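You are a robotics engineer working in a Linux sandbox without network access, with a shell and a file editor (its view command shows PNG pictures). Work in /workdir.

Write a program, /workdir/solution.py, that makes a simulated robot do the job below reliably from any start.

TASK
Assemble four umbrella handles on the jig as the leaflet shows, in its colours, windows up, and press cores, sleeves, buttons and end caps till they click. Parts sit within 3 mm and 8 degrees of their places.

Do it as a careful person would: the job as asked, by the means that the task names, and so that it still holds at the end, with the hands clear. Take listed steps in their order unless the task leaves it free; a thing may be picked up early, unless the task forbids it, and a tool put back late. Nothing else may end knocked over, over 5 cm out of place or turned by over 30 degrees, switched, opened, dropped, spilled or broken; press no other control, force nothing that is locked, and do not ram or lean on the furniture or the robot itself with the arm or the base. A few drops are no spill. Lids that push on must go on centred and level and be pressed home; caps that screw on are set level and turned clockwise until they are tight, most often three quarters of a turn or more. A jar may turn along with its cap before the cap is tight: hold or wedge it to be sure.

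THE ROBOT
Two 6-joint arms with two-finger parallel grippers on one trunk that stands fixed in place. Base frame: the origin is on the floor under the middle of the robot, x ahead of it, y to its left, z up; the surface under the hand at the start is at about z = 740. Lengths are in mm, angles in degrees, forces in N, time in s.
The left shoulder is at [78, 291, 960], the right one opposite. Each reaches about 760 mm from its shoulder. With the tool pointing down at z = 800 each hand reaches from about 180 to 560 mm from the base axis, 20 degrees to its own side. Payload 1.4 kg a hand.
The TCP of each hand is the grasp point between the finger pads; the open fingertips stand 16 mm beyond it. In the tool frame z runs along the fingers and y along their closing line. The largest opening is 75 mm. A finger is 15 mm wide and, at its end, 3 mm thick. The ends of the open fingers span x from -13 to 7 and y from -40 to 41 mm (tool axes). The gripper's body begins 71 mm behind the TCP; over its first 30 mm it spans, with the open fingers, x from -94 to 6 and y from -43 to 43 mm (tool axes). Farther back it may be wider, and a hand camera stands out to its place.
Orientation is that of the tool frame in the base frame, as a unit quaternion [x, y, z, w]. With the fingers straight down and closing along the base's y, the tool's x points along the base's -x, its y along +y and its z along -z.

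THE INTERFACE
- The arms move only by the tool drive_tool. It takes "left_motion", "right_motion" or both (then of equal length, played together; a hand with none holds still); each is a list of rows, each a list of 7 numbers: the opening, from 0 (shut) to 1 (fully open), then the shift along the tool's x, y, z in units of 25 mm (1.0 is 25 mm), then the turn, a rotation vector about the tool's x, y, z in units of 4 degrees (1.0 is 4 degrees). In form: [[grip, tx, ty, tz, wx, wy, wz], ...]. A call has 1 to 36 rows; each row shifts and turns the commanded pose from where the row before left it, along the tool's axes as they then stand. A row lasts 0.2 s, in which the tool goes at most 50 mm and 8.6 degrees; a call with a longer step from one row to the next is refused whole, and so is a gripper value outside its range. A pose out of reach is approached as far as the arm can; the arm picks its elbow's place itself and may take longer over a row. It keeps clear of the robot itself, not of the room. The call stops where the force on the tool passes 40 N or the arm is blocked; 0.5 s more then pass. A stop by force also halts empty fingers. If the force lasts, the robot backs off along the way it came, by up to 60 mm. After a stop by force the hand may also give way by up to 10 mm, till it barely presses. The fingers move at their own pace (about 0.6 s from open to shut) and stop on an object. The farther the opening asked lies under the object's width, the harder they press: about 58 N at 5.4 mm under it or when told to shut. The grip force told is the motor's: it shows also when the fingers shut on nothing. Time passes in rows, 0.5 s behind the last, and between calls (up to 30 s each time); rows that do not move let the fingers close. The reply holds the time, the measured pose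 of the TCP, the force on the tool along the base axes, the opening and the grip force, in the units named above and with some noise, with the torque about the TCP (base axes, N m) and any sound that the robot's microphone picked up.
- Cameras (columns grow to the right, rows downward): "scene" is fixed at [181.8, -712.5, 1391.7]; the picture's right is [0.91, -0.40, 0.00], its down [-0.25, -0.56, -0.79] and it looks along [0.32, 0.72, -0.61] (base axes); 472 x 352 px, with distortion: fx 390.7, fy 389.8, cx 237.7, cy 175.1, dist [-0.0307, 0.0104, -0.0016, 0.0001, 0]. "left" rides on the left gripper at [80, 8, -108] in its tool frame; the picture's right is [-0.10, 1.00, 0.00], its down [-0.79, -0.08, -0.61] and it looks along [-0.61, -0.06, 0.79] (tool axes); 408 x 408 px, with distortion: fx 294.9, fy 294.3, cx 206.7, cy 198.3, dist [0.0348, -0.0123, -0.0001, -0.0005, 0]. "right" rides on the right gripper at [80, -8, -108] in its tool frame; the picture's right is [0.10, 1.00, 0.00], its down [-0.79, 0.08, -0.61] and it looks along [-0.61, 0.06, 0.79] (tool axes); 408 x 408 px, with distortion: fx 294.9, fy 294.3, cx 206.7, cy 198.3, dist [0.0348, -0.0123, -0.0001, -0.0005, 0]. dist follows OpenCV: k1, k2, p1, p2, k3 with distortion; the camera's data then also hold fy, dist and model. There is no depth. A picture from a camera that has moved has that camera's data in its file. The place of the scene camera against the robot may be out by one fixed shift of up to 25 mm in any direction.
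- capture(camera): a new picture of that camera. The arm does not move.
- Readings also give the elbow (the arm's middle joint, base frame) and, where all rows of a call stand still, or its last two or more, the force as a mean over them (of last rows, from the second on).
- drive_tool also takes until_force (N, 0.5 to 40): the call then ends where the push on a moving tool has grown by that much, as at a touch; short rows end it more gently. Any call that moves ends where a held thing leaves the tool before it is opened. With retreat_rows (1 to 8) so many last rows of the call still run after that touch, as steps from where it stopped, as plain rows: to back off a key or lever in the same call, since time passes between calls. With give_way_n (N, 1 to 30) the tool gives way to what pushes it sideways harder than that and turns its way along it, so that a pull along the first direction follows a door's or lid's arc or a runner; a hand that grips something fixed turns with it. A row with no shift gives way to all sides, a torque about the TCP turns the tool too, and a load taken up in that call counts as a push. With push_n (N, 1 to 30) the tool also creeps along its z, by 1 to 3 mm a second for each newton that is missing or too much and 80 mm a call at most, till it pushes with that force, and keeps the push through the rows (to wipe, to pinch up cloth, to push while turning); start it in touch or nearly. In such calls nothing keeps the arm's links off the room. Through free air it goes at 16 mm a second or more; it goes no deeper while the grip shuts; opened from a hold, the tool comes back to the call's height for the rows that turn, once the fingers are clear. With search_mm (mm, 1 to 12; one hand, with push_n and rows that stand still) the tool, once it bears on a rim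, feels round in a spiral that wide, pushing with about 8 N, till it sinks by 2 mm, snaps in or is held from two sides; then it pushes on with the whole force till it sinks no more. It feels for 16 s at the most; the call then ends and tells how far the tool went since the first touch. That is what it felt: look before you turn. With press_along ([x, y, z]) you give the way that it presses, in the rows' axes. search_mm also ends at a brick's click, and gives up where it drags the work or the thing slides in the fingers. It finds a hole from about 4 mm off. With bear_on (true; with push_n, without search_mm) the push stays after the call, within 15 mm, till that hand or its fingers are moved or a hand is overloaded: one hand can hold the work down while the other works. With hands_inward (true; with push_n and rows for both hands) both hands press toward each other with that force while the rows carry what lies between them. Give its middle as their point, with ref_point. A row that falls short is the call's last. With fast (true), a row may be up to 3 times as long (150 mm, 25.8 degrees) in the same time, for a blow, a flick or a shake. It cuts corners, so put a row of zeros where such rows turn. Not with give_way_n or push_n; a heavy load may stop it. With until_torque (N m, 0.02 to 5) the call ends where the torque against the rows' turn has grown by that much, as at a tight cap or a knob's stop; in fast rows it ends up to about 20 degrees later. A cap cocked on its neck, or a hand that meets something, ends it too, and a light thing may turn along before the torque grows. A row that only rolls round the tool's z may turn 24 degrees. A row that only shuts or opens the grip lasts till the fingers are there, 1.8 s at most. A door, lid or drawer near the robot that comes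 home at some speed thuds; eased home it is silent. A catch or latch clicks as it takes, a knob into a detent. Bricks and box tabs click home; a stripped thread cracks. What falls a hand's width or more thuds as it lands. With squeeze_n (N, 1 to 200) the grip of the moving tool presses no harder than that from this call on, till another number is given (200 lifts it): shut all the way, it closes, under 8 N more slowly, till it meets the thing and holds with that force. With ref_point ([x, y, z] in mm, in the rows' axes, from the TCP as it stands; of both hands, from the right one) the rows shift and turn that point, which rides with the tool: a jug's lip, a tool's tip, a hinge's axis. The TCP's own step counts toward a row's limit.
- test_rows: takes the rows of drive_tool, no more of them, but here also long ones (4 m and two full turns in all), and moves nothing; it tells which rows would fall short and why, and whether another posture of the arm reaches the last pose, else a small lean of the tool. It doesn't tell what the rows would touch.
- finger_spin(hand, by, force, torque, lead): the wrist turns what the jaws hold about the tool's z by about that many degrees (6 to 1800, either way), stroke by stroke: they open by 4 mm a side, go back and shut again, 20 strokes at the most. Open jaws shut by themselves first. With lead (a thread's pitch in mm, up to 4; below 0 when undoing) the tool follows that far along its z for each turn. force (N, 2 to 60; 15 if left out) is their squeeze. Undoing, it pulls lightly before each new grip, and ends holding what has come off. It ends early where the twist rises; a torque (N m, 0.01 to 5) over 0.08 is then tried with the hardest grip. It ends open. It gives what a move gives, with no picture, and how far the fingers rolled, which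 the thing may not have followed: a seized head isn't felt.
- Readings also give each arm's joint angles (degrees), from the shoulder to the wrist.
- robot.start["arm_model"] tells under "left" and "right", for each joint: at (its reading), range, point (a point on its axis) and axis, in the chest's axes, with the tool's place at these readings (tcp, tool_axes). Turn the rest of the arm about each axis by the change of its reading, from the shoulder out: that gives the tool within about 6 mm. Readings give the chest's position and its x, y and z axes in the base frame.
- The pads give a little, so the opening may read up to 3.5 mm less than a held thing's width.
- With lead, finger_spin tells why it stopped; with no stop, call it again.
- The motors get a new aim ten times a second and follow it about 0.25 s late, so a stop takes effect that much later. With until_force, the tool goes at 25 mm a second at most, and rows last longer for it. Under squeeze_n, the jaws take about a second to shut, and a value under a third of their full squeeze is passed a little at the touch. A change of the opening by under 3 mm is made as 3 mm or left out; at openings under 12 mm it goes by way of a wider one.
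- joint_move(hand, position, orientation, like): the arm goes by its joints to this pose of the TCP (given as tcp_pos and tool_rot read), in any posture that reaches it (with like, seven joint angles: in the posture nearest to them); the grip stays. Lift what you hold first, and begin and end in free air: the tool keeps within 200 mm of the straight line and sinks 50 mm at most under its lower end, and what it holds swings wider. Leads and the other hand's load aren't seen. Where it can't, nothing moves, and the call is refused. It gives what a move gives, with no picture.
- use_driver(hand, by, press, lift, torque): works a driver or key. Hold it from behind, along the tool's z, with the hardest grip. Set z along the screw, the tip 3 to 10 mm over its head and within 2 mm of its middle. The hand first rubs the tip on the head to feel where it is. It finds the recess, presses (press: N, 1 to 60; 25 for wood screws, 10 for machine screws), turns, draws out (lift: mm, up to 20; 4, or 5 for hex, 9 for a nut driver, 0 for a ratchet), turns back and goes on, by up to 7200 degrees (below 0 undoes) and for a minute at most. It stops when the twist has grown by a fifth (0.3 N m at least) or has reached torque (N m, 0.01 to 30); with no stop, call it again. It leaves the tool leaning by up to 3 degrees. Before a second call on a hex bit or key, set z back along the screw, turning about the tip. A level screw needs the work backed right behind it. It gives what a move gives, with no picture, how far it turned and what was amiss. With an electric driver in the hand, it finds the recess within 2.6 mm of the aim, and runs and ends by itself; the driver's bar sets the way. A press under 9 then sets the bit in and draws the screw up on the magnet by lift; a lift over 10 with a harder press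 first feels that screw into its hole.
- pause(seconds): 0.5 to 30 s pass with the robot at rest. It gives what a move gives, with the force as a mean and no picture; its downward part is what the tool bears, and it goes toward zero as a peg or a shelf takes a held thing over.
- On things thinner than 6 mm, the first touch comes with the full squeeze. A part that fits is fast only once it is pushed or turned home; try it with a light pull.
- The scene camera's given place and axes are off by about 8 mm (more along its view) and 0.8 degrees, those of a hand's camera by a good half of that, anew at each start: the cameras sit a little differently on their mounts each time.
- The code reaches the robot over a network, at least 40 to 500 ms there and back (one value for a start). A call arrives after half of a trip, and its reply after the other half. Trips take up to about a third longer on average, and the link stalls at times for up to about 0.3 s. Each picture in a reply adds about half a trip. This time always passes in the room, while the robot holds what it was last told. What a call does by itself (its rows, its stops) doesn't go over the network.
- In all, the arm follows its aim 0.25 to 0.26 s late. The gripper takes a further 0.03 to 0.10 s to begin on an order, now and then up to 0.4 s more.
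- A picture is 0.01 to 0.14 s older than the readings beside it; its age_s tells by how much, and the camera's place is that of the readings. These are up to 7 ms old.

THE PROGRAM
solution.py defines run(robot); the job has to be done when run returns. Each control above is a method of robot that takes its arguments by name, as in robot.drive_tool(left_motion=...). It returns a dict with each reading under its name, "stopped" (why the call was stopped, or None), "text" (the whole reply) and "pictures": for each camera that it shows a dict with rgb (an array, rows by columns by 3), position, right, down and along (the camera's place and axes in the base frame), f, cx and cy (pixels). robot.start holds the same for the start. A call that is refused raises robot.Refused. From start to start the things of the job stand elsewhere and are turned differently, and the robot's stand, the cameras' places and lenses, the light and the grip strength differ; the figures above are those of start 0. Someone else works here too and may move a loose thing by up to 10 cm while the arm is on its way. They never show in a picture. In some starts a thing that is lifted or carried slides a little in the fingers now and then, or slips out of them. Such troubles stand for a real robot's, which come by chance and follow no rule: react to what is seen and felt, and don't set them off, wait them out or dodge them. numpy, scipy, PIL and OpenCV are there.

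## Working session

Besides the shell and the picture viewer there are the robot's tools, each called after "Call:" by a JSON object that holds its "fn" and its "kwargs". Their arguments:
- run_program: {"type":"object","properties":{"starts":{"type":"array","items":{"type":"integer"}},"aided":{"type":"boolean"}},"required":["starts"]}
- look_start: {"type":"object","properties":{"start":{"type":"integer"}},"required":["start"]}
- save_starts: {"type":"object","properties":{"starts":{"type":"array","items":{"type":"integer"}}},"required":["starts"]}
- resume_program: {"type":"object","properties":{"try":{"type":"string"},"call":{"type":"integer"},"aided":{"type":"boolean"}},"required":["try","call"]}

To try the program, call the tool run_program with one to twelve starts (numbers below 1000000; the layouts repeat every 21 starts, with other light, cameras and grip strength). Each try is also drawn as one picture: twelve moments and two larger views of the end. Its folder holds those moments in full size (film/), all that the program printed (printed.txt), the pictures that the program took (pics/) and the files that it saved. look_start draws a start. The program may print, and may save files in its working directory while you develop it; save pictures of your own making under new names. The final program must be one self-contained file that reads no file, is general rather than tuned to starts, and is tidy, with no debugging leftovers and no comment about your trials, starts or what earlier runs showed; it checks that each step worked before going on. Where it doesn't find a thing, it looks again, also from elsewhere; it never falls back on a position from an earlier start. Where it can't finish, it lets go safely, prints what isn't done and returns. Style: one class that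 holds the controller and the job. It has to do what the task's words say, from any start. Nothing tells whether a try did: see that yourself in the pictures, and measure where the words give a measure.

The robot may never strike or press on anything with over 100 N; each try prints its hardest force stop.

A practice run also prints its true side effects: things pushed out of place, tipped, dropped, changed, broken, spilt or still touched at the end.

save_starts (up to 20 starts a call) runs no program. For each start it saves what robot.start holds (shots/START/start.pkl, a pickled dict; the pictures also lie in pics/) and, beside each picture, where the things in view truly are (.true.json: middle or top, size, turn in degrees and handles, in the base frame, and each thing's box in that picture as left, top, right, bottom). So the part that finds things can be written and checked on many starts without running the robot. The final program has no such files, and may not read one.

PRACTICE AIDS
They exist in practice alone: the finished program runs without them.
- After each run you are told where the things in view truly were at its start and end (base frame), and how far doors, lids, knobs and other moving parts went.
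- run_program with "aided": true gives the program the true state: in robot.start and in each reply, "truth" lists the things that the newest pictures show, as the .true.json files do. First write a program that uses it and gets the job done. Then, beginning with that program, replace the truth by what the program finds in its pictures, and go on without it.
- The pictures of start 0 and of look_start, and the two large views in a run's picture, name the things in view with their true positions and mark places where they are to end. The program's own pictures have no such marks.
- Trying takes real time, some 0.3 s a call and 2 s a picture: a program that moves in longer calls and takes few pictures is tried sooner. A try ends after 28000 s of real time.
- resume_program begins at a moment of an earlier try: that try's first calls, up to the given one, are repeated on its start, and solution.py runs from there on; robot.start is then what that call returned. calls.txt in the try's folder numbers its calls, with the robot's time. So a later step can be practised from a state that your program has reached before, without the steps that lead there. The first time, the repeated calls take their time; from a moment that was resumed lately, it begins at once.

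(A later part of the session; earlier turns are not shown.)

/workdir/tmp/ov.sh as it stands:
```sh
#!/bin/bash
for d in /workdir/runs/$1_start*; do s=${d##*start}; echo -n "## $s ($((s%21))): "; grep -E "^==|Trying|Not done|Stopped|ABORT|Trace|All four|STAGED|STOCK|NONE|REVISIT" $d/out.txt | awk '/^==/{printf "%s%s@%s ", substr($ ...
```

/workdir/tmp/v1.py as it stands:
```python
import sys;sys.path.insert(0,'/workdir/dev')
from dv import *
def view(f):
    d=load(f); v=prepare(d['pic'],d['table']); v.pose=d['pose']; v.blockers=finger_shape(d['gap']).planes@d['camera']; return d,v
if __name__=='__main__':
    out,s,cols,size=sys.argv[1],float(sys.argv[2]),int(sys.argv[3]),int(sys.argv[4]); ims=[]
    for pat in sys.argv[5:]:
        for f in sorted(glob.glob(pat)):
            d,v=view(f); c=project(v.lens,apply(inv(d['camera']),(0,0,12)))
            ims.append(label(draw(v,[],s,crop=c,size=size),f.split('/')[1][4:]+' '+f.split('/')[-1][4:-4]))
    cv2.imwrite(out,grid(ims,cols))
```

```bash
cd /workdir && bash tmp/ov.sh 032 | sed -E 's/ (cor|cat|sle|but|cap)([0-3])@/ \1\2@/g' && python tmp/k5.py 032
```

```text
## 109 (4): SURVEY cle@77 S cor0@102 cor1@145 cor2@190 cor3@230 cat0@266 cat1@321 cat2@356 cat3@390 sle0@430 [arm met something on its w] sle0@447 sle1@493 sle2@533 sle3@580 [sleeve does not go in] sle3@670 but0@708 S but0@733 S but0@837 S but0@861 S but0@882 but1@939 S but1@961 but2@1012 but3@1062 S but3@1084 cap0@1133 cap1@1177 cap2@1218 cap3@1256 [All four handles are assem] end@1309 
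## 69 (6): SURVEY cor0@78 cor1@129 cor2@171 cor3@214 cat0@256 cat1@287 cat2@334 cat3@383 S cat3@403 sle0@437 sle1@479 sle2@526 sle3@571 but0@622 S but0@648 but1@696 but2@747 S but2@772 but3@820 [arm met something on its w] but3@826 cap0@880 cap1@928 cap2@980 cap3@1018 [All four handles are assem] end@1063 
## 70 (7): SURVEY cle@81 S cor0@103 cor1@147 cor2@184 cor3@226 cat0@269 cat1@322 cat2@353 cat3@393 sle0@431 sle1@476 sle2@525 sle3@573 but0@615 S but0@641 but1@694 but2@749 but3@802 cap0@849 cap1@900 cap2@941 cap3@978 [All four handles are assem] end@1013 
## 71 (8): SURVEY cle@81 S [arm met something on its w] cor0@123 cor1@172 cor2@212 cor3@257 cat0@296 S cat0@324 cat1@372 cat2@408 cat3@442 [fingers do not get round t] cat3@460 S cat3@487 S cat3@512 sle0@548 sle1@594 sle2@634 sle3@683 but0@729 S but0@755 but1@809 but2@862 but3@923 cap0@980 cap1@1027 cap2@1064 cap3@1106 [All four handles are assem] end@1146 
## 73 (10): SURVEY cle@81 [Trying again: no hand can ] cle@88 [Trying again: no hand can ] cle@100 [Trying again: no hand can ] cle@106 [Trying again: no hand can ] cle@112 [Trying again: no hand can ] cle@118 [Trying again: no hand can ] cle@124 [Trying again: no hand can ] cle@130 [Trying again: no hand can ] cle@136 [Trying again: no hand can ] cle@142 [Trying again: no hand can ] cle@148 [Trying again: no hand can ] cle@154 [fingers missed the catch] cor0@171 cor1@215 cor2@263 cor3@300 cat0@343 cat1@397 cat2@440 [Trying again: no hand can ] cat2@455 [Trying again: no hand can ] cat2@461 [Trying again: no hand can ] cat2@468 NONE cat2@482 S cat2@506 cat3@550 SURVEY [Trying again: no hand can ] cat3@611 [Trying again: no hand can ] cat3@617 [Trying again: no hand can ] cat3@634 NONE cat3@648 SURVEY NONE cat3@714 SURVEY NONE cat3@780 SURVEY NONE cat3@847 SURVEY NONE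 cat3@913 SURVEY NONE cat3@978 SURVEY NONE cat3@1044 SURVEY NONE cat3@1112 SURVEY NONE cat3@1178 SURVEY NONE cat3@1244 SURVEY NONE sle0@1309 sle1@1359 sle2@1411 but0@1460 S but0@1485 but1@1538 S but1@1560 but2@1612 cap0@1660 cap1@1753 cap2@1795 [Not done: catch of handle ] end@1833 
## 75 (12): SURVEY cle@78 S cor0@101 cor1@142 cor2@184 cor3@226 cat0@265 S cat0@285 [catch is not where it was ] cat0@294 [arm met something on its w] cat0@330 cat1@367 cat2@421 cat3@453 sle0@487 sle1@544 sle2@588 sle3@639 but0@677 S but0@700 but1@756 but2@816 but3@867 cap0@921 cap1@965 cap2@1004 cap3@1045 [All four handles are assem] end@1085 
## 80 (17): SURVEY cle@82 S S cor0@133 S cor0@154 cor1@197 cor2@238 cor3@284 cat0@319 cat1@357 cat2@394 cat3@433 S cat3@454 sle0@493 sle1@539 sle2@590 sle3@643 but0@698 S but0@722 but1@773 but2@827 but3@880 cap0@932 cap1@972 cap2@1010 cap3@1055 [All four handles are assem] end@1100 
## 82 (19): SURVEY cle@75 S S cor0@118 cor1@170 cor2@214 cor3@256 cat0@295 cat1@323 cat2@365 [Trying again: a pose is ou] cat2@392 cat3@428 S cat3@451 sle0@492 sle1@532 sle2@577 sle3@622 but0@668 but1@715 S but1@737 but2@785 but3@835 cap0@887 cap1@924 cap2@958 cap3@993 [All four handles are assem] end@1029 
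## 84 (0): SURVEY cle@82 S S S cor0@152 cor1@193 cor2@232 cor3@272 cat0@311 cat1@342 cat2@375 cat3@418 sle0@468 sle1@509 sle2@550 sle3@597 but0@643 S but0@665 S but0@771 S but0@792 but1@846 but2@898 [button does not go in] but2@1025 but3@1078 cap0@1134 cap1@1177 cap2@1215 cap3@1252 [All four handles are assem] end@1292 
## 87 (3): SURVEY cle@76 S S S cor0@147 cor1@189 cor2@232 cor3@271 cat0@307 cat1@342 cat2@371 cat3@411 sle0@446 sle1@489 sle2@529 sle3@574 but0@617 but1@666 but2@712 S but2@740 but3@799 cap0@847 cap1@892 cap2@937 cap3@977 [All four handles are assem] end@1014 
## 93 (9): SURVEY cor0@77 cor1@119 cor2@164 cor3@205 cat0@242 cat1@277 cat2@321 S cat2@343 cat3@375 S cat3@396 S cat3@417 sle0@460 sle1@525 sle2@574 sle3@614 but0@658 S but0@679 but1@730 S but1@754 S but1@861 S but1@888 [arm met something on its w] but1@995 NONE but1@1009 SURVEY S but1@1086 [button does not go in] but1@1205 [button does not go in] but1@1327 [button does not go in] but1@1452 [button does not go in] but1@1564 NONE but1@1581 SURVEY NONE but1@1646 SURVEY [button does not go in] but1@1817 [button does not go in] but2@1928 SURVEY but3@2034 cap0@2091 cap2@2133 cap3@2177 [Not done: button of handle] end@2217 
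## 99 (15): SURVEY cle@76 S S cor0@127 cor1@171 cor2@214 cor3@259 cat0@301 cat1@346 S cat1@369 cat2@459 cat3@495 S cat3@518 sle0@580 sle1@619 sle2@659 sle3@704 but0@744 S but0@772 but1@826 but2@878 but3@932 cap0@985 cap1@1031 cap2@1064 cap3@1107 [All four handles are assem] end@1148 
109 lllll 0 0 0>4 3    | rllll 1 1 1>6 6    | rrlrl 0 0 3>5 5    | rrrrl 0 0 0 -     
69 lllll 1 1 1>4 -    | rllll 1 1 4>3 3    | rrlll 2 2 4>5 5    | rrlrl 0 0 0 -     
70 lllll 1 1 1 1      | lllll 1 1 1 1      | rllll 1 1 4>5 5    | rrlrl 1 1 1 -     
71 lllll 2 2 2>1 2    | rllll 1 1 1>4 4    | rrlrl 2 2 1>7 6    | rrlrl 0 0 0>6 -   
73 lllll 0 0 4>0 0    | rllll 2 2 2>7 7    | rllrl 2 2 2 -      | r???? - - - -     
75 lllll 3 3 3>4 3    | lrlll 0 0 0 0      | rrlrl 1 1 1 1      | rrlrl 0 0 0 -     
80 lllll 0 0 1>7 -    | rllrl 2 2 2>4 4    | rrlrl 1 1 4 4      | rrlrl 1 1 3>4 -   
82 lllll 1 1 1 1      | lllll 1 1 3 3      | rrlll 1 1 1 1      | rrlrl 0 0 2>5 -   
84 lllll 1 1 4>3 2    | rllll 0 1 1 1      | rllll 1 1>2 3>5 5  | rrlrl 1 1 3>7 -   
87 lllll 1 1 1 1      | rllll 1 1 1 1      | rrlrl 1 1 1>7 7    | rrrrl 0 0 0 -     
93 lllll 1 1 2 2      | llll? 2 2 2 -      | rllll 1 1 2>7 6    | rrlrl 0 0 0 -     
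99 lllll 0 0 4 4      | lllll 2 2 2>4 3    | rrlll 2 2 2>6 6    | rrlrl 0 0 3>0 -   
```

```bash
cd /workdir && cp -r src src_ctx12 && wc -l src/*.py && ls runs | tail -30 && cat tmp/ov.sh tmp/lg.sh && cat dev/wrap.py
```

```text
   120 src/a_geom.py
   405 src/b_vision.py
   237 src/c_models.py
   337 src/d_job.py
   172 src/e_move.py
   235 src/f_find.py
   161 src/g_plan.py
   371 src/h_handle.py
   119 src/i_job.py
  2157 total
027_start59
027_start60
027_start61
028_start63
028_start64
028_start65
028_start67
028_start68
028_start72
028_start74
028_start76
028_start77
028_start78
028_start79
028_start81
029_start0
030_start0
031_start79
032_start109
032_start69
032_start70
032_start71
032_start73
032_start75
032_start80
032_start82
032_start84
032_start87
032_start93
032_start99
#!/bin/bash
for d in /workdir/runs/$1_start*; do s=${d##*start}; echo -n "## $s ($((s%21))): "; grep -E "^==|Trying|Not done|Stopped|ABORT|Trace|All four|STAGED|STOCK|NONE|REVISIT" $d/out.txt | awk '/^==/{printf "%s%s@%s ", substr($2,1,3), ($3=="call"?"":$3), ($3=="call"?$4:$5); next} /STAGED/{printf "S "; next} /STOCK/{printf "SURVEY "; next} /REVISIT/{printf "RE "; next} /NONE/{printf "NONE "; next} {sub(/Trying again: the /,""); printf "[%s] ", substr($0,1,26)}'; echo; done
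#!/bin/bash
# run start from to [exclude regex]
awk -v a=$3 -v b=$4 '/^==/{n=($3=="call"?$4:$5)} n>=a&&n<b' /workdir/runs/$1_start$2/out.txt | grep -v -E "${5:-jig\[|^      }" | sed -E 's/ +/ /g; s/ t [0-9]+ cpu.*//; s/\| true [a-z ]*/T/' | cut -c1-170
import sys;sys.path.insert(0,'/workdir/dev')
from ex import *
def run(robot): go(robot)
```

```bash
cd /workdir && cat src/g_plan.py src/i_job.py
```

```text
    # ------------------------------------------------------------------------------ choosing grasps

    def seat(self, kind, slot, back=0.):
        return self.jig @ shift(y=PEGS[slot]) @ shift(*(kind.seat - back * kind.way))

    def raised(self, hand, poses, *heights):
        """Tool poses on the way up from poses: between the fingers, away from the jig's wall, and leaning as the reach asks."""
        x, y, z = np.moveaxis(apply(inv(self.jig) @ shift(-8), poses[..., :3, 3]), -1, 0)
        side, closing, back = np.sign(x) * ((np.abs(x) < 55) & (np.abs(y) < 180) & (z < -5)), poses[..., :3, 1], -poses[..., :3, 2]
        ways = np.multiply.outer(side, (.2, 0, 0)) + (0, 0, 1)
        ways -= closing * (closing * ways).sum(-1, keepdims=True)
        hinges = np.cross(unit((poses - base_of(hand))[..., :3, 3] * (1, 1, 0)), (0, 0, 1))

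        def lifted(height, lean):
            result = poses.copy()
            result[..., :3, :3] = Rotation.from_rotvec(hinges * lean * height / 800).as_matrix() @ poses[..., :3, :3]
            result[..., :3, 3] += height * ways / np.maximum(ways[..., 2:], .4)
            return result

        rooms = np.array([self.angles(hand, lifted(55, lean))[1] for lean in range(4)])
        straight = (rooms.max(0) < -1) | (side * back[..., 0] > .2)
        ways, leans = np.where(straight[..., None], back, ways), np.argmax(np.minimum(rooms, 8), 0) * ~straight
        return [lifted(height, leans[..., None]) for height in heights]

    def crowding(self, hand, poses, openings, scene):
        """The cost of how near to other things the hand comes at poses and on its way down to them."""
        skins, worst = hand_points(np.broadcast_to(openings, len(poses))), np.full(len(poses), 9.)
        for stage in self.raised(hand, poses, 0, 11, 24, 37, 50):
            free = worst >= -2
            if free.any():
                points = skins[free] @ np.swapaxes(stage[free, :3, :3], 1, 2) + stage[free, None, :3, 3]
                gaps = distance(points, scene) - np.minimum(.05 * (16 - SKIN[:, 2]), 5)
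                worst[free] = np.minimum(worst[free], gaps.min(1))
        return np.where(worst < -2, np.inf, .3 * np.maximum(0, 3.5 - worst) ** 2 + 6 * np.maximum(0, -worst))

    def awkwardness(self, hand, poses):
        """The cost of tool poses for an arm: near its limits, the trunk or the room's wall, or leaning sideways."""
        low = headroom(poses) < TABLE
        costs, possible = np.full(low.shape, np.inf), ~low & (poses[..., 2, 2] < -.4) & (np.abs(poses[..., 2, 1]) < .62)
        poses = poses[possible]
        backed = [self.angles(hand, pose)[1] for pose in (poses, shift(z=45) @ poses, poses @ shift(z=-50))]
        room = np.minimum(backed[0], np.maximum(backed[1] + 4, backed[2] + 2))
        camera, body = poses @ (80, 0, -108, 1), poses @ (-38, 0, -53, 1)
        gaps = [norm(np.maximum(centre[:, [0, 2]] - TRUNK_EDGE, 0), axis=1) - radius for centre, radius in ((camera, 29), (body, 77))]
        wrist = (poses @ (-44, 0, -240, 1))[:, :2]
        forearm = wrist + 135 * unit(wrist - base_of(hand)[:2, 3])
        gaps += [self.jig[1, 3] + TABLE_SIDE + 8 - y for y in (forearm[:, 1], camera[:, 1] + 45, body[:, 1] + 75)]
        gap = np.min(gaps + [norm(camera[:, :2] - base_of(hand)[:2, 3], axis=1) - 100], axis=0)
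        cost = (np.maximum(14 - room, 0) / 8) ** 2 + (np.maximum(30 - gap, 0) / 10) ** 2 + (poses[:, 2, 1] / .33) ** 2
        costs[possible] = np.where((room < 1) | (gap < 8), np.inf, cost)
        return costs

    def distrust(self, poses):
        """The cost of tool poses that are like those of grasps which came to nothing."""
        return sum(8 * np.exp(-(((poses - failure)[:, :3] / (.4, .4, .4, 15)) ** 2).sum((1, 2))) for failure in self.failures)

    def blindness(self, hand, poses, place):
        """The cost of tool poses from which the jig's wall hides a place."""
        wall = self.work.planes[:1] @ inv(self.jig) @ shift(*place)
        return 2 * hidden((poses @ self.arms[hand].camera)[:, :3, 3] - place, wall, 0)

    def weakness(self, hand, kind, poses):
        """The cost of tool poses in which the wrist could hardly press a part home."""
        axes = self.axes(kind)
        return np.array([max(0, 31 - self.strongest(hand, joints, axes, .3) @ axes[0]) / 2 for joints in self.angles(hand, poses)[0]])

    def plan(self, thing, grasps, targets, extra=0.):
        """The cheapest of some grasps that takes a thing to one of the target poses, or None."""
        scene, best, limit = self.surroundings(thing), None, 60.
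        for hand, symmetry in product(HANDS, grasps.symmetries[:thing.sides]):
            start = thing.pose @ symmetry
            poses = start @ grasps.poses
            costs = grasps.costs + self.awkwardness(hand, poses) + self.distrust(poses) + self.blindness(hand, poses, start[:3, 3])
            if grasps is self.kinds['cap'].fitting:
                costs += self.weakness(hand, thing.kind, targets[0] @ grasps.poses)
            for batch in np.array_split(np.argsort(costs), len(costs) // 200 + 1):
                batch = batch[costs[batch] + np.min(extra) < limit]
                if not len(batch):
                    break
                crowding = np.array([self.crowding(hand, poses[batch], grasps.widths[batch] + play, scene) + (14 - play) / 5
                                     for play in (14, 8)])
                for cost, narrow, number in sorted(zip(costs[batch] + crowding.min(0), crowding.argmin(0), batch)):
                    if cost + np.min(extra) >= limit:
                        break
                    ends, width = targets @ grasps.poses[number], grasps.widths[number]
                    totals = cost + self.awkwardness(hand, ends) + extra
                    rows = np.argsort(totals)[:3]
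                    if totals[rows[0]] < limit:
                        total = (totals[rows] + self.crowding(hand, shift(z=4) @ ends[rows], width + 8, scene)).min()
                        if total < limit:
                            limit, best = total - .1, Record(cost=total, hand=hand, symmetry=symmetry, start=start, width=width,
                                                             grasp=grasps.poses[number], opening=width + 14 - 6 * narrow)
        return best

    def in_the_way(self, place, margin=0.):
        """Whether a place is where the handles will be, or behind them."""
        x, y, _ = apply(inv(self.jig), place)
        return -122 - margin < x < 140 and abs(y) < 160 + margin

    def shortlist(self, thing, places, rest, grasps, goals, extra):
        """The best poses for a part that lies so at one of some places, with the cost of taking it on to a goal."""
        poses = np.array([shift(*place[:2], TABLE) @ turn('z', yaw) @ rest for place in places for yaw in range(-180, 180, 15)])
        onward, luck = np.full(len(poses), 30.), self.chance.uniform(0, 2, len(poses))
        for hand in HANDS:
            costs, tools, widths = np.full(len(poses), 30.), poses.copy(), np.zeros(len(poses))
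            for symmetry in grasps.symmetries[:thing.sides or 4]:
                holds = rest @ symmetry @ grasps.poses
                usable = np.flatnonzero((holds[:, 2, 2] < -.62) & (np.abs(holds[:, 2, 1]) < .4) & (headroom(holds) > 1.5))
                ends = (self.awkwardness(hand, goals[:, None] @ grasps.poses[usable]) + extra[:, None]).min(0)
                for cost, number in sorted(zip(grasps.costs[usable] + ends, usable))[:6]:
                    if cost < costs.min() + 3:
                        starts = poses @ symmetry @ grasps.poses[number]
                        totals = cost + self.awkwardness(hand, starts)
                        better = totals < costs
                        costs[better], tools[better], widths[better] = totals[better], starts[better], grasps.widths[number]
            best = np.argsort(costs + luck)[:200]
            crowding = self.crowding(hand, tools[best], widths[best] + 14, self.surroundings(thing))
            onward[best] = np.minimum(onward[best], costs[best] + np.clip(crowding - crowding.min(initial=6), 0, 8))
        best = np.argsort(onward + luck)[:150]
        return poses[best], onward[best]

    def stopovers(self, thing, slot):
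        """Poses on the bare table for a thing, and the cost of going on from each: upright ones, then ones as it lies now.

        A round part that has rolled is turned back by steps, and a button that lies upside down is put on its side first.
        """
        kind, scene = thing.kind, self.surroundings(thing)
        room = 3 * cv2.distanceTransform(np.pad(self.bare, 1), cv2.DIST_L2, 3)[1:-1, 1:-1]
        need = 26 + .45 * np.sqrt(kind.area[1])
        ring = need * np.vstack([arc(0, radius, count=12)[:, [1, 2, 0]] for radius in (.3, .65, 1)])
        places = [place for place in CELLS[:150:9, ::9][room[:150:9, ::9] > .7 * need]
                  if place[1] < self.jig[1, 3] + TABLE_SIDE - 170 and not self.in_the_way(place, need - 15)
                  and distance(place + ring, scene).min() > 4]
        if not places:
            raise RuntimeError('there is no room on the table')
        poses, onward = self.shortlist(thing, places, kind.rests[0], kind.fitting, self.seat(kind, slot, kind.short)[None], np.zeros(1))
        targets = np.vstack([poses @ inv(kind.rests[0]) @ tilt for tilt in kind.tilts])
        extra = np.concatenate([onward] + [onward + 3] * (len(kind.tilts) - 1))
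        rest = grounded(kind.shape, frame(thing.pose[:3, :3]))
        upright = max((rest @ symmetry)[2, 2] for symmetry in kind.grasps.symmetries[:thing.sides])
        if kind.round and upright < .8:
            roll = np.degrees(np.arctan2(rest[2, 1], rest[2, 2]))
            return (poses @ turn('x', roll - 38 * np.sign(roll)), onward), None
        if kind.round or upright > .95:
            return (targets, extra), (poses @ turn('x', 180 * (rest[2, 2] < 0)), onward)
        if upright < -.9:
            side, tipped = (grounded(kind.shape, turn('x', angle)) for angle in (90, 110))
            targets, extra = self.shortlist(thing, places, side, kind.grasps, targets[::5], extra[::5])
            targets = targets @ inv(side) @ tipped
        poses, onward = self.shortlist(thing, places, rest, kind.grasps, targets[::5], extra[::5])
        return (np.vstack([targets, poses]), np.r_[extra, onward + 5]), (poses, onward + 5)

    def plan_stopover(self, thing, slot):
        """The best way to put a thing down elsewhere: a plan or None, with its targets and their costs."""
        square, rough = self.stopovers(thing, slot)
        options = [(self.plan(thing, thing.kind.grasps, *square), *square)]
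        if not thing.kind.round and not (options[0][0] and options[0][0].cost < rough[1].min() + 9):
            grasps = grasp_set(rough_grasps(thing.kind.shape, thing.pose), [np.eye(4)])
            options.append((self.plan(thing, grasps, *rough), *rough))
        return min(options, key=lambda option: option[0].cost if option[0] else np.inf)

    # ------------------------------------------------------------------------------ the job

    def shift_aside(self, thing, slot, direct=None):
        """Puts a thing upright on the bare table, unless taking it straight to the jig is easier; tells whether it did."""
        plan, targets, extra = self.plan_stopover(thing, slot)
        if direct and (plan is None or direct.cost < plan.cost + 4 + 5 * thing.moves):
            return False
        if plan is None:
            raise RuntimeError('no hand can take the ' + thing.kind.name)
        self.pick(thing, plan, False)
        self.put_down(plan.hand, targets, extra)
        thing.moves += 1
        return True

    def recover(self):
        """Puts down what a hand holds, and lifts both hands clear."""
        for hand, arm in self.arms.items():
            if arm.held:
                thing, slot = arm.held, min(range(4), key=lambda slot: norm(self.offset(hand, slot)[1]))
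                left, aside = self.offset(hand, slot)
                at_seat = -10 < left < thing.kind.clear and norm(aside) < 20
                if self.set_fingers(hand, 0) < 4:
                    pose, arm.held = self.tool(hand) @ arm.grip, None
                    thing.pose = pose if at_seat else fallen(pose)
                else:
                    with suppress(RuntimeError):
                        self.move(hand, [shift(*self.axes(thing.kind)[0] * at_seat * (left - thing.kind.clear)) @ self.tool(hand)], .2)
                    self.put_down(hand, *self.stopovers(thing, slot)[0])
            self.lift_clear(hand)

    def persist(self, step, tries):
        """Repeats a step till it reports that it is done, recovering after each trouble; tells whether it got done."""
        for _ in range(tries):
            try:
                if step():
                    return True
            except (RuntimeError, self.robot.Refused) as trouble:
                print('Trying again:', trouble)
                for _ in range(3):
                    with suppress(RuntimeError, self.robot.Refused):
                        self.recover()
                        break
                else:
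                    raise
        return False

    def complete(self):
        """Whether every part is on the jig or known to lie somewhere."""
        return not any(self.wanted(kind, colour) for kind in self.kinds.values() for colour in kind.colours)

    def find_all(self):
        self.survey()
        for thing in self.loose():
            if thing.score < .6:
                self.inspect(thing)
        return self.complete()

    def clear_jig(self):
        """Moves away the catches and buttons that the handles would cover or screen."""
        for thing in self.loose('catch') + self.loose('button'):
            if self.in_the_way(thing.pose[:3, 3]):
                if not self.inspect(thing):
                    self.find_all()
                    return False
                if self.in_the_way(thing.pose[:3, 3]):
                    nearest = np.argmin(np.abs(PEGS - apply(inv(self.jig), thing.pose[:3, 3])[1]))
                    self.shift_aside(thing, nearest if thing.kind.name == 'catch' else BUTTONS.index(thing.colour))
        return not any(self.in_the_way(thing.pose[:3, 3]) for thing in self.loose('catch') + self.loose('button'))

    def fitted(self, kind, slot):
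        return any(thing.kind is kind and thing.slot == slot for thing in self.things)

    def fit_part(self, kind, slot):
        """One go at getting a part onto the jig; tells whether it is there."""
        if self.fitted(kind, slot):
            return True
        target = self.seat(kind, slot, kind.short)[None]
        for thing in self.loose(kind.name, kind.colours[slot]):
            if not kind.round and norm((thing.pose - target[0])[:3, 3]) < 30:
                self.revisit(thing, slot)
                return self.fitted(kind, slot)
        if not self.loose(kind.name, kind.colours[slot]):
            self.survey()

        def effort(thing):
            plan = self.plan(thing, kind.fitting, target)
            return plan.cost if plan else 50 + norm((thing.pose - target[0])[:3, 3])

        things = self.loose(kind.name, kind.colours[slot])
        thing = min(things, key=effort, default=None)
        if thing and self.inspect(thing):
            plan = self.plan(thing, kind.fitting, target)
            if plan and plan.cost < 4 or not self.shift_aside(thing, slot, plan):
                self.pick(thing, plan, True)
                self.mount(plan.hand, slot)
        return self.fitted(kind, slot)

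    def assemble(self):
        """Does each step of the leaflet for all four handles before the next, and says what is left undone."""
        slots = list(range(4))
        try:
            self.persist(self.find_all, 5)
            for kind in self.kinds.values():
                if kind.name in ('core', 'sleeve'):
                    self.persist(self.clear_jig, 12)
                for slot in slots[:]:
                    if not self.persist(partial(self.fit_part, kind, slot), 24):
                        slots.remove(slot)
            for hand in HANDS:
                self.persist(lambda: self.park(hand) or True, 2)
        except (RuntimeError, self.robot.Refused) as trouble:
            print('Stopped:', trouble)
        missing = ['%s of handle %d' % (kind.name, slot + 1) for kind in self.kinds.values() for slot in range(4) if not self.fitted(kind, slot)]
        print('Not done: ' + ', '.join(missing) if missing else 'All four handles are assembled.')


def run(robot):
    Assembler(robot).assemble()
```

```bash
cd /workdir && cat src/h_handle.py
```

```text
    # ------------------------------------------------------------------------------ taking and putting down

    def blockers(self, view, skip=None):
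        """The planes of the held part and of the loose things near the camera, in its frame."""
        arm, planes = self.arms[view.hand], [np.zeros((0, 20, 4))]
        for thing in self.loose():
            pose = inv(arm.camera) @ arm.grip if thing is arm.held else inv(view.pose) @ thing.pose
            if thing is not skip and norm(pose[:3, 3]) < 260:
                planes.append(thing.kind.shape.planes @ inv(pose))
        return np.vstack(planes)

    def locate(self, thing, view):
        """Corrects a thing's pose by a view, unless it is hidden there; tells whether the view agrees with it."""
        self.sight_jig(view, self.blockers(view))
        guess, doubt = inv(view.pose) @ thing.pose, thing.doubt + spread(.7, .3)
        blockers = self.surroundings(thing).planes @ shift(z=2.5) @ view.pose
        seen, unhidden = (len(visible(view, guess, thing.kind.shape, planes)[0]) for planes in (blockers, None))
        if seen < max(12, .55 * unhidden):
            return True
        reach = min(30, 2.5 * np.sqrt(np.trace(doubt[:3, :3])) * view.lens['f'] / guess[2, 3])
        result = measure(sharpen(view, *thing.kind.contrast), thing.kind, thing.pose, doubt, blockers=blockers, reach=reach)
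        if result.quality > .25:
            thing.pose, thing.doubt = result.place, result.doubt
        return result.quality > .25

    def feel_floor(self, thing, view):
        """Lowers the open fingers till they stand beside a flat part, which tells its height better than a picture."""
        self.move(view.hand, [shift(z=-13) @ self.tool(view.hand)], FEELING)
        rise = self.lowest(view.hand, self.tool(view.hand)) + thing.kind.rests[0][2, 3] - thing.pose[2, 3]
        sight = (thing.pose - view.pose)[:3, 3]
        if -5.5 < rise < 4:
            thing.pose = shift(*sight * rise / sight[2]) @ thing.pose
        return rise

    def note_grip(self, hand, thing, grasp):
        """Works out how a part sits in the fingers that have just shut on it and squared it."""
        arm = self.arms[hand]
        grip = inv(self.tool(hand)) @ thing.pose
        if thing.kind.round:
            axis = grip[:3, 0]
            correction = np.cross(axis, unit(axis * (1, 0, 1)))
            turns = np.diag([.7, 1., .7]) ** 2
        else:
            correction = np.cross(grip[:3, :3] @ grasp[:3, 1], (0, 1, 0))
            turns = np.diag([.8, 1.5, .8]) ** 2
        grip[:3, :3] = cv2.Rodrigues(correction)[0] @ grip[:3, :3]
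        grip[1, 3] = inv(grasp)[1, 3]
        doubt, back = spread([1.2, .35, 1.2], 0), adjoint(frame(grip[:3, :3].T))
        doubt[3:, 3:] = turns
        arm.held, arm.grip, arm.grip_quality = thing, grip, .8
        arm.first_grip, arm.grip_doubt = grip, back @ doubt @ back.T

    def check_grip(self, view):
        """Corrects where the held part sits in the fingers."""
        arm = self.arms[view.hand]
        if arm.gap < 4:
            raise RuntimeError('the %s has slipped out of the fingers' % arm.held.kind.name)
        kind, guess = arm.held.kind, inv(arm.camera) @ arm.first_grip
        sharp = sharpen(view, *kind.contrast)
        result = fit(sharp, kind.shape, guess, arm.grip_doubt, widths=(2.5, 2, 1.4, 1, 1), start=inv(arm.camera) @ arm.grip)
        if result.quality < .8 * arm.grip_quality:
            result = self.check_slide(arm, sharp, result)
        arm.grip, arm.grip_quality = arm.camera @ result.pose, (arm.grip_quality + result.quality) / 2
        if kind.name in ('core', 'sleeve') and arm.grip[2, 0] < .63:
            self.check_roll(arm, sharp)

    @staticmethod
    def check_slide(arm, view, result):
        """The fit of a held part as slid in the fingers, if that is clearly better than a given one.

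        Neither the distance nor the tilt of a small part shows in a picture, so it is only shifted across the line of sight.
        """
        kind, guess, back = arm.held.kind, inv(arm.camera) @ arm.first_grip, adjoint(frame(arm.grip[:3, :3].T))
        across = np.r_[np.cross(unit((arm.grip - arm.camera)[:3, 3]), (0, 3.5, 0)), 0, 0, 0]
        slack = spread([3.5, .7, 3.5], [2, 7, 2]) if kind.round else spread([.5, .1, .5], 1) + np.outer(across, across)
        slid = max((fit(view, kind.shape, guess, back @ slack @ back.T + arm.grip_doubt / 4, reach=16, widths=(4, 3, 2, 1.4, 1, 1),
                        start=guess @ turn('y', tilt)) for tilt in ((0, -8, 8) if kind.name in ('core', 'sleeve') else (0,))),
                   key=lambda option: option.support)
        before, after = (coloured(view, option.pose, kind.patch, arm.held.colour) for option in (result, slid))
        boxes = [np.sort(project(view.lens, apply(option.pose, np.vstack(kind.shape.solids))), axis=0)[[0, -1]] for option in (result, slid)]
        better = slid.quality > result.quality + .12 and slid.support > result.support and after > before - .02
        if not better or np.abs(boxes[1] - boxes[0]).max() < 2:
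            return result
        arm.first_grip, arm.grip_doubt = arm.camera @ slid.pose, arm.grip_doubt + spread(.5, .5) * kind.round
        return slid

    @staticmethod
    def check_roll(arm, view):
        """Corrects the roll of a held core or sleeve if its slot or window clearly shows elsewhere than it should."""
        rolls = np.arange(-54, 55, 3)
        scores = mark_scores(view, arm.held.kind.shape, inv(arm.camera) @ arm.grip, rolls)
        if scores.max() > 1.3 * scores[np.abs(rolls) < 2].max(initial=0) + 4:
            roll = turn('x', rolls[np.argmax(scores)])
            arm.grip, arm.first_grip, arm.held.pose = arm.grip @ roll, arm.first_grip @ roll, arm.held.pose @ roll

    def pick(self, thing, plan, exact):
        """Takes a part; for an exact grasp the fingers have to find it as wide as it should be."""
        hand, arm, back = plan.hand, self.arms[plan.hand], adjoint(inv(plan.symmetry))
        thing.pose, thing.doubt = plan.start, back @ thing.doubt @ back.T
        self.failures.append(plan.start @ plan.grasp)
        self.make_room(hand)
        (near, above), wide = self.raised(hand, plan.start @ plan.grasp, 22, 55), min(75, plan.width + 30)
        arm.opening = wide if self.crowding(hand, near[None], wide, self.surroundings(thing))[0] < .5 else plan.opening
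        self.travel(hand, above)
        for height, opening, pace in ((26, arm.opening, .4), (4, plan.opening, .2)):
            if not self.locate(thing, self.look(hand)):
                raise RuntimeError('the %s is not where it was seen' % thing.kind.name)
            arm.opening = opening
            self.move(hand, self.raised(hand, thing.pose @ plan.grasp, height), pace)
        view = self.look(hand)
        self.locate(thing, view)
        if exact and thing.kind.name == 'button':
            self.feel_floor(thing, view)
        floor = apply(thing.pose, np.vstack(thing.kind.shape.solids))[:, 2].min()
        hover = np.clip(floor + 3 - self.lowest(hand, thing.pose @ plan.grasp), 0, 4)
        if self.settle(hand, *self.raised(hand, thing.pose @ plan.grasp, hover), (1.2, 1, .8, 2.5, 2.5, 2.5)) > 7:
            raise RuntimeError('the fingers do not get round the ' + thing.kind.name)
        if hover > .7:
            self.move(hand, self.raised(hand, self.tool(hand), -hover), FEELING)
        gap = self.set_fingers(hand, 0)
        if gap < 4 or exact and not -3.5 < gap - plan.width < 1.2:
            self.set_fingers(hand, plan.opening)
            raise RuntimeError('the fingers missed the ' + thing.kind.name)
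        self.note_grip(hand, thing, plan.grasp)
        self.move(hand, [shift(z=7) @ self.tool(hand), *self.raised(hand, self.tool(hand), 35)], .3)
        self.check_grip(self.look(hand))
        self.failures.pop()

    def let_go(self, hand):
        """Opens the fingers a little and lifts them off the part."""
        arm = self.arms[hand]
        thing, arm.held = arm.held, None
        thing.pose = self.tool(hand) @ arm.grip
        self.drive({hand: [(self.neutral(hand), 1.)]})
        self.set_fingers(hand, arm.gap + 9)
        arm.opening += 8 * thing.kind.round
        self.move(hand, self.raised(hand, self.tool(hand), 30), .3)

    def put_down(self, hand, targets, extra):
        """Puts the held part down at the best of some poses, or else where it came from."""
        arm = self.arms[hand]
        scene, poses = self.surroundings(arm.held), np.vstack([targets, [arm.held.pose]]) @ inv(arm.grip)
        costs = np.r_[self.awkwardness(hand, poses[:-1]) + extra, 50]
        best = np.argsort(costs)[:15]
        goal = poses[best[np.argmin(costs[best] + np.minimum(self.crowding(hand, shift(z=1) @ poses[best], arm.gap + 9, scene), 15))]]
        self.travel(hand, shift(z=20) @ goal)
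        self.move(hand, [shift(z=6) @ goal], .2)
        self.settle(hand, shift(z=5) @ goal, (3, 3, 3, 3, 3, 4), tries=2)
        self.move(hand, [shift(z=-4) @ goal], FEELING)
        thing = arm.held
        self.let_go(hand)
        if not thing.kind.round:
            thing.pose = settled(thing.kind, thing.pose)

    # ------------------------------------------------------------------------------ fitting

    def sight(self, hand):
        """Measures the held part and the jig in one picture."""
        view = self.look(hand)
        self.check_grip(view)
        self.sight_jig(view, self.blockers(view))

    def offset(self, hand, slot):
        """How far the held part's nose is before its place at the seat, and how far to each side."""
        arm = self.arms[hand]
        kind = arm.held.kind
        nose = apply(inv(self.seat(kind, slot)) @ self.tool(hand) @ arm.grip, kind.way * kind.nose) - kind.way * kind.nose
        return -nose @ kind.way, nose[kind.way == 0]

    def aim(self, hand, slot, back, aside=(0, 0)):
        """The tool's pose that has the held part so far before its seat."""
        arm, place = self.arms[hand], np.zeros(3)
        place[arm.held.kind.way == 0] = aside
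        return self.seat(arm.held.kind, slot, back) @ shift(*place) @ inv(arm.grip)

    def axes(self, kind):
        """The way a kind of part goes in, and the two directions across it."""
        return np.array([kind.way, *np.eye(3)[kind.way == 0]]) @ self.jig[:3, :3].T

    def slide(self, hand, slot, goal):
        """Moves the tool slowly toward a pose; gives how far before its seat the held part then is."""
        self.move(hand, [goal], FEELING)
        return self.offset(hand, slot)[0]

    def tap(self, hand, slot):
        """Moves the held part straight on till a little beyond where it meets its mate."""
        kind = self.arms[hand].held.kind
        length = self.offset(hand, slot)[0] - kind.entry + 5
        return self.slide(hand, slot, shift(*self.axes(kind)[0] * length) @ self.tool(hand))

    def note_touch(self, hand, excess):
        """The held part touched so much sooner than expected, most likely because it is farther from the camera than it looks."""
        arm = self.arms[hand]
        sight, way = unit((arm.grip - arm.camera)[:3, 3]), self.axes(arm.held.kind)[0] @ self.tool(hand)[:3, :3]
        doubt = np.outer(sight, sight) + .27 * np.eye(3)
        arm.first_grip = arm.grip = shift(*np.clip(excess, -3, 3) * doubt @ way / (way @ doubt @ way + .09)) @ arm.grip
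        arm.grip_doubt = spread(.15, .7)

    def enter(self, hand, slot, belief):
        """Feels the held part into its mate, each time where that is likeliest after the misses so far."""
        arm = self.arms[hand]
        kind = arm.held.kind

        def passes(aside):
            return 1 / (1 + (norm((ASIDES - aside[..., None, :]) / kind.play, axis=-1) / .9) ** 6)

        nose, rim, drift = shift(*kind.way * kind.nose), kind.entry, np.array([.6 * (kind.name == 'catch'), 0])
        for attempt in range(12):
            aside = ASIDES[np.argmax(passes(ASIDES) @ belief)]
            self.move(hand, [self.aim(hand, slot, rim + 3, aside - drift)], .15)
            for _ in range(1 + (attempt == 0)):
                self.sight(hand)
                goal = self.aim(hand, slot, rim + 2, aside - drift)
                self.settle(hand, goal @ arm.grip @ nose, kind.tolerance, arm.grip @ nose, 4)
            places = [self.offset(hand, slot)[1]]
            left = self.tap(hand, slot)
            places.append(self.offset(hand, slot)[1])
            rim = np.clip(left, rim, kind.entry + 2.5 * kind.round)
            inside = max(kind.inside, rim - 3.2)
            if left > inside or kind.name == 'button':
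                self.nudge(hand, self.axes(kind), 2.2, 1.3)
            if kind.round and inside < self.offset(hand, slot)[0] < rim - .8:
                self.nudge(hand, self.axes(kind), 4.5, 3)
            depth, place = self.offset(hand, slot)
            if depth < inside and (kind.round or norm(place) < 4.5):
                return aside
            drift = np.clip(drift + .35 * (places[1] - aside), -3, 3)
            belief *= np.prod(1 - .5 * passes(np.array([places[1], place])), axis=0)
            if kind.name == 'catch' and attempt == 0:
                self.note_touch(hand, .8 * (left - kind.entry))
        raise RuntimeError('the %s does not go in' % kind.name)

    def advance(self, hand, slot, aside):
        """Slides the held part on as far as it goes, a sleeve riding high over the catch; tells whether it is at its seat."""
        kind, left, stalls = self.arms[hand].held.kind, self.offset(hand, slot)[0], 0
        while left > kind.short + 2.5 and stalls < (5 if left > kind.short + 4 else 1):
            place = aside + np.array([.8 * (0, 0, 1, -1, 0)[stalls], kind.lift * (1 + .6 * stalls) * (left > 4)])
            before, left = left, self.slide(hand, slot, self.aim(hand, slot, max(left - 8, kind.short - 2), place))
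            if left > max(before - 2, kind.short + 2.5):
                self.nudge(hand, self.axes(kind), 2.5 + .5 * stalls, 1.5 + 1.5 * stalls)
                left = self.offset(hand, slot)[0]
            if left > max(before - 1.5, kind.short + 2.5):
                stalls += 1
                if kind.lift and left > 4:
                    left = min(left, self.slide(hand, slot, self.aim(hand, slot, left + 3, place + (0, 1))))
        return left < kind.short + 6

    def press_harder(self, hand):
        """Takes a core or sleeve on its mate anew, with the fingers leaning more along it to spare the wrist, and presses again."""
        arm = self.arms[hand]
        kind, pose = arm.held.kind, self.tool(hand) @ arm.grip
        lean = np.degrees(np.arcsin(self.tool(hand)[:3, 2] @ pose[:3, 0]))
        pitches = np.arange(lean + 6, 57, 3)
        if kind.name == 'cap' or not len(pitches):
            return False
        pivot = self.tool(hand) @ inv(PAD)
        tools = np.array([pivot @ turn('y', lean - pitch) @ PAD for pitch in pitches])
        costs = self.awkwardness(hand, tools) + self.crowding(hand, tools, arm.gap + 12, self.surroundings(arm.held)) - pitches / 5
        if np.isinf(costs.min()):
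            return False
        self.set_fingers(hand, arm.gap + 12)
        self.move(hand, [tools[np.argmin(costs)]], .2)
        self.settle(hand, tools[np.argmin(costs)], (1.5, 1, 1.5, 3, 3, 3), tries=3)
        self.set_fingers(hand, 0)
        arm.first_grip = arm.grip = inv(self.tool(hand)) @ pose
        arm.grip_quality = 0.
        return self.press(hand, self.axes(kind))

    def mount(self, hand, slot):
        """Puts the held part in its place and sees that it is home."""
        thing = self.arms[hand].held
        kind, thing.clicks = thing.kind, self.clicks
        if np.isinf(self.awkwardness(hand, self.aim(hand, slot, kind.short)[None])[0]):
            raise RuntimeError('the %s sits askew in the fingers' % kind.name)
        self.travel(hand, shift(z=12) @ self.aim(hand, slot, kind.clear))
        self.sight(hand)
        if kind.round:
            self.move(hand, [self.aim(hand, slot, kind.clear)], .3)
        self.move(hand, [self.aim(hand, slot, kind.entry + 9, (-12 * (kind.name == 'button'), 0))], .25)
        self.sight(hand)
        belief = (1 + ((ASIDES - kind.aside) ** 2).sum(1) / 2) ** -2.5
        if kind.name == 'button':
            self.move(hand, [self.aim(hand, slot, kind.entry + 3, (-12, 0))], .2)
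            self.note_touch(hand, self.tap(hand, slot) - kind.entry)
            self.slide(hand, slot, shift(z=4) @ self.tool(hand))
        for _ in range(3):
            aside = self.enter(hand, slot, belief)
            if kind.name == 'button' or self.advance(hand, slot, aside):
                if not kind.round:
                    self.let_go(hand)
                    self.secure(hand, thing, slot)
                    return
                if self.clicks > thing.clicks or self.press(hand, self.axes(kind)) or self.press_harder(hand):
                    self.note_fitted(thing, slot)
                    self.let_go(hand)
                    return
        raise RuntimeError('the %s does not go home' % kind.name)

    def secure(self, hand, thing, slot):
        """Sees a catch or button home that was let go at its seat; tells whether it was there."""
        return (self.check_catch if thing.kind.name == 'catch' else self.press_button)(hand, thing, slot)

    def revisit(self, thing, slot):
        """Comes back to a catch or button that was last known at its seat; if it isn't there, it has fallen."""
        grasps = thing.kind.fitting
        poses = self.seat(thing.kind, slot, thing.kind.short) @ grasps.poses
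        _, hand, number = min((cost, hand, number) for hand in HANDS for number, cost in enumerate(self.awkwardness(hand, poses) + grasps.costs))
        self.make_room(hand)
        self.arms[hand].opening = 40.
        self.travel(hand, shift(z=30) @ poses[number])
        if not self.secure(hand, thing, slot):
            thing.pose = fallen(thing.pose)

    def poke(self, hand, place):
        """Shuts the fingers and sets their tips on a place from above; gives how far above it they come to rest."""
        self.set_fingers(hand, 0)
        pose = tips_on(self.tool(hand), place)
        self.move(hand, [shift(z=5) @ pose], .25)
        self.settle(hand, shift(z=4) @ pose, (1.5, 1, 2, 4, 4, 6), tries=3)
        self.move(hand, [shift(z=-7 - (self.tool(hand) - pose)[2, 3]) @ self.tool(hand)], FEELING)
        return (self.tool(hand) - pose)[2, 3]

    def press_button(self, hand, thing, slot):
        """Presses a button in its window with the fingertips till it clicks; tells whether they found it there.

        One that won't click is taken out.  Its faces look alike, so only this shows that it lies upside down.
        """
        for across in (2, 3):
            if self.clicks == thing.clicks:
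                view = self.look(hand)
                self.sight_jig(view, self.blockers(view))
                there = self.poke(hand, apply(self.seat(thing.kind, slot), (0, 0, 5.5))) > -3.5
                if there:
                    self.nudge(hand, self.axes(thing.kind), 4, across)
                    self.press(hand, self.axes(thing.kind))
                self.move(hand, self.raised(hand, self.tool(hand), 30), .3)
                self.set_fingers(hand, 40)
                if not there:
                    return False
        if self.clicks > thing.clicks:
            self.note_fitted(thing, slot)
        else:
            thing.pose, thing.doubt, thing.sides = self.seat(thing.kind, slot, 1) @ turn('x', 180), spread(1.5, 3), 2
            self.shift_aside(thing, slot)
        return True

    def check_catch(self, hand, thing, slot):
        """Looks whether a catch is in its slot; taps it down if it stands too high, and takes it out if that doesn't help."""
        for _ in range(3):
            view, seat = self.look(hand), self.seat(thing.kind, slot)
            self.sight_jig(view, thing.kind.shape.planes @ inv(inv(view.pose) @ seat))
            sharp, core = sharpen(view, *thing.kind.contrast), self.work.planes @ inv(inv(view.pose) @ self.jig)
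            result = max((fit(sharp, thing.kind.shape, inv(view.pose) @ self.seat(thing.kind, slot, height), spread([.5, .7, 1.5], 2), core)
                          for height in (0, 3, 6, 9, 12)), key=lambda result: result.quality)
            if coloured(view, result.pose, thing.kind.patch[-1:], 'beige') < .25:
                return False
            thing.pose, thing.doubt = view.pose @ result.pose, spread(1.5, 3)
            height = (inv(seat) @ thing.pose)[2, 3]
            if height < 2.5:
                self.note_fitted(thing, slot)
                return True
            self.poke(hand, apply(seat, (0, 0, height + 12)))
            for above, pace in ((10, FEELING), (42, .3)):
                self.move(hand, [tips_on(self.tool(hand), apply(seat, (0, 0, above)))], pace)
            self.set_fingers(hand, 40)
        return self.shift_aside(thing, slot)

    def note_fitted(self, thing, slot):
        thing.slot, model = slot, plain(thing.kind.shape.solids) if thing.kind.name == 'catch' else thing.kind.shape
        self.work = combine([(np.eye(4), self.work), (shift(y=PEGS[slot]) @ shift(*thing.kind.seat), model)])
```

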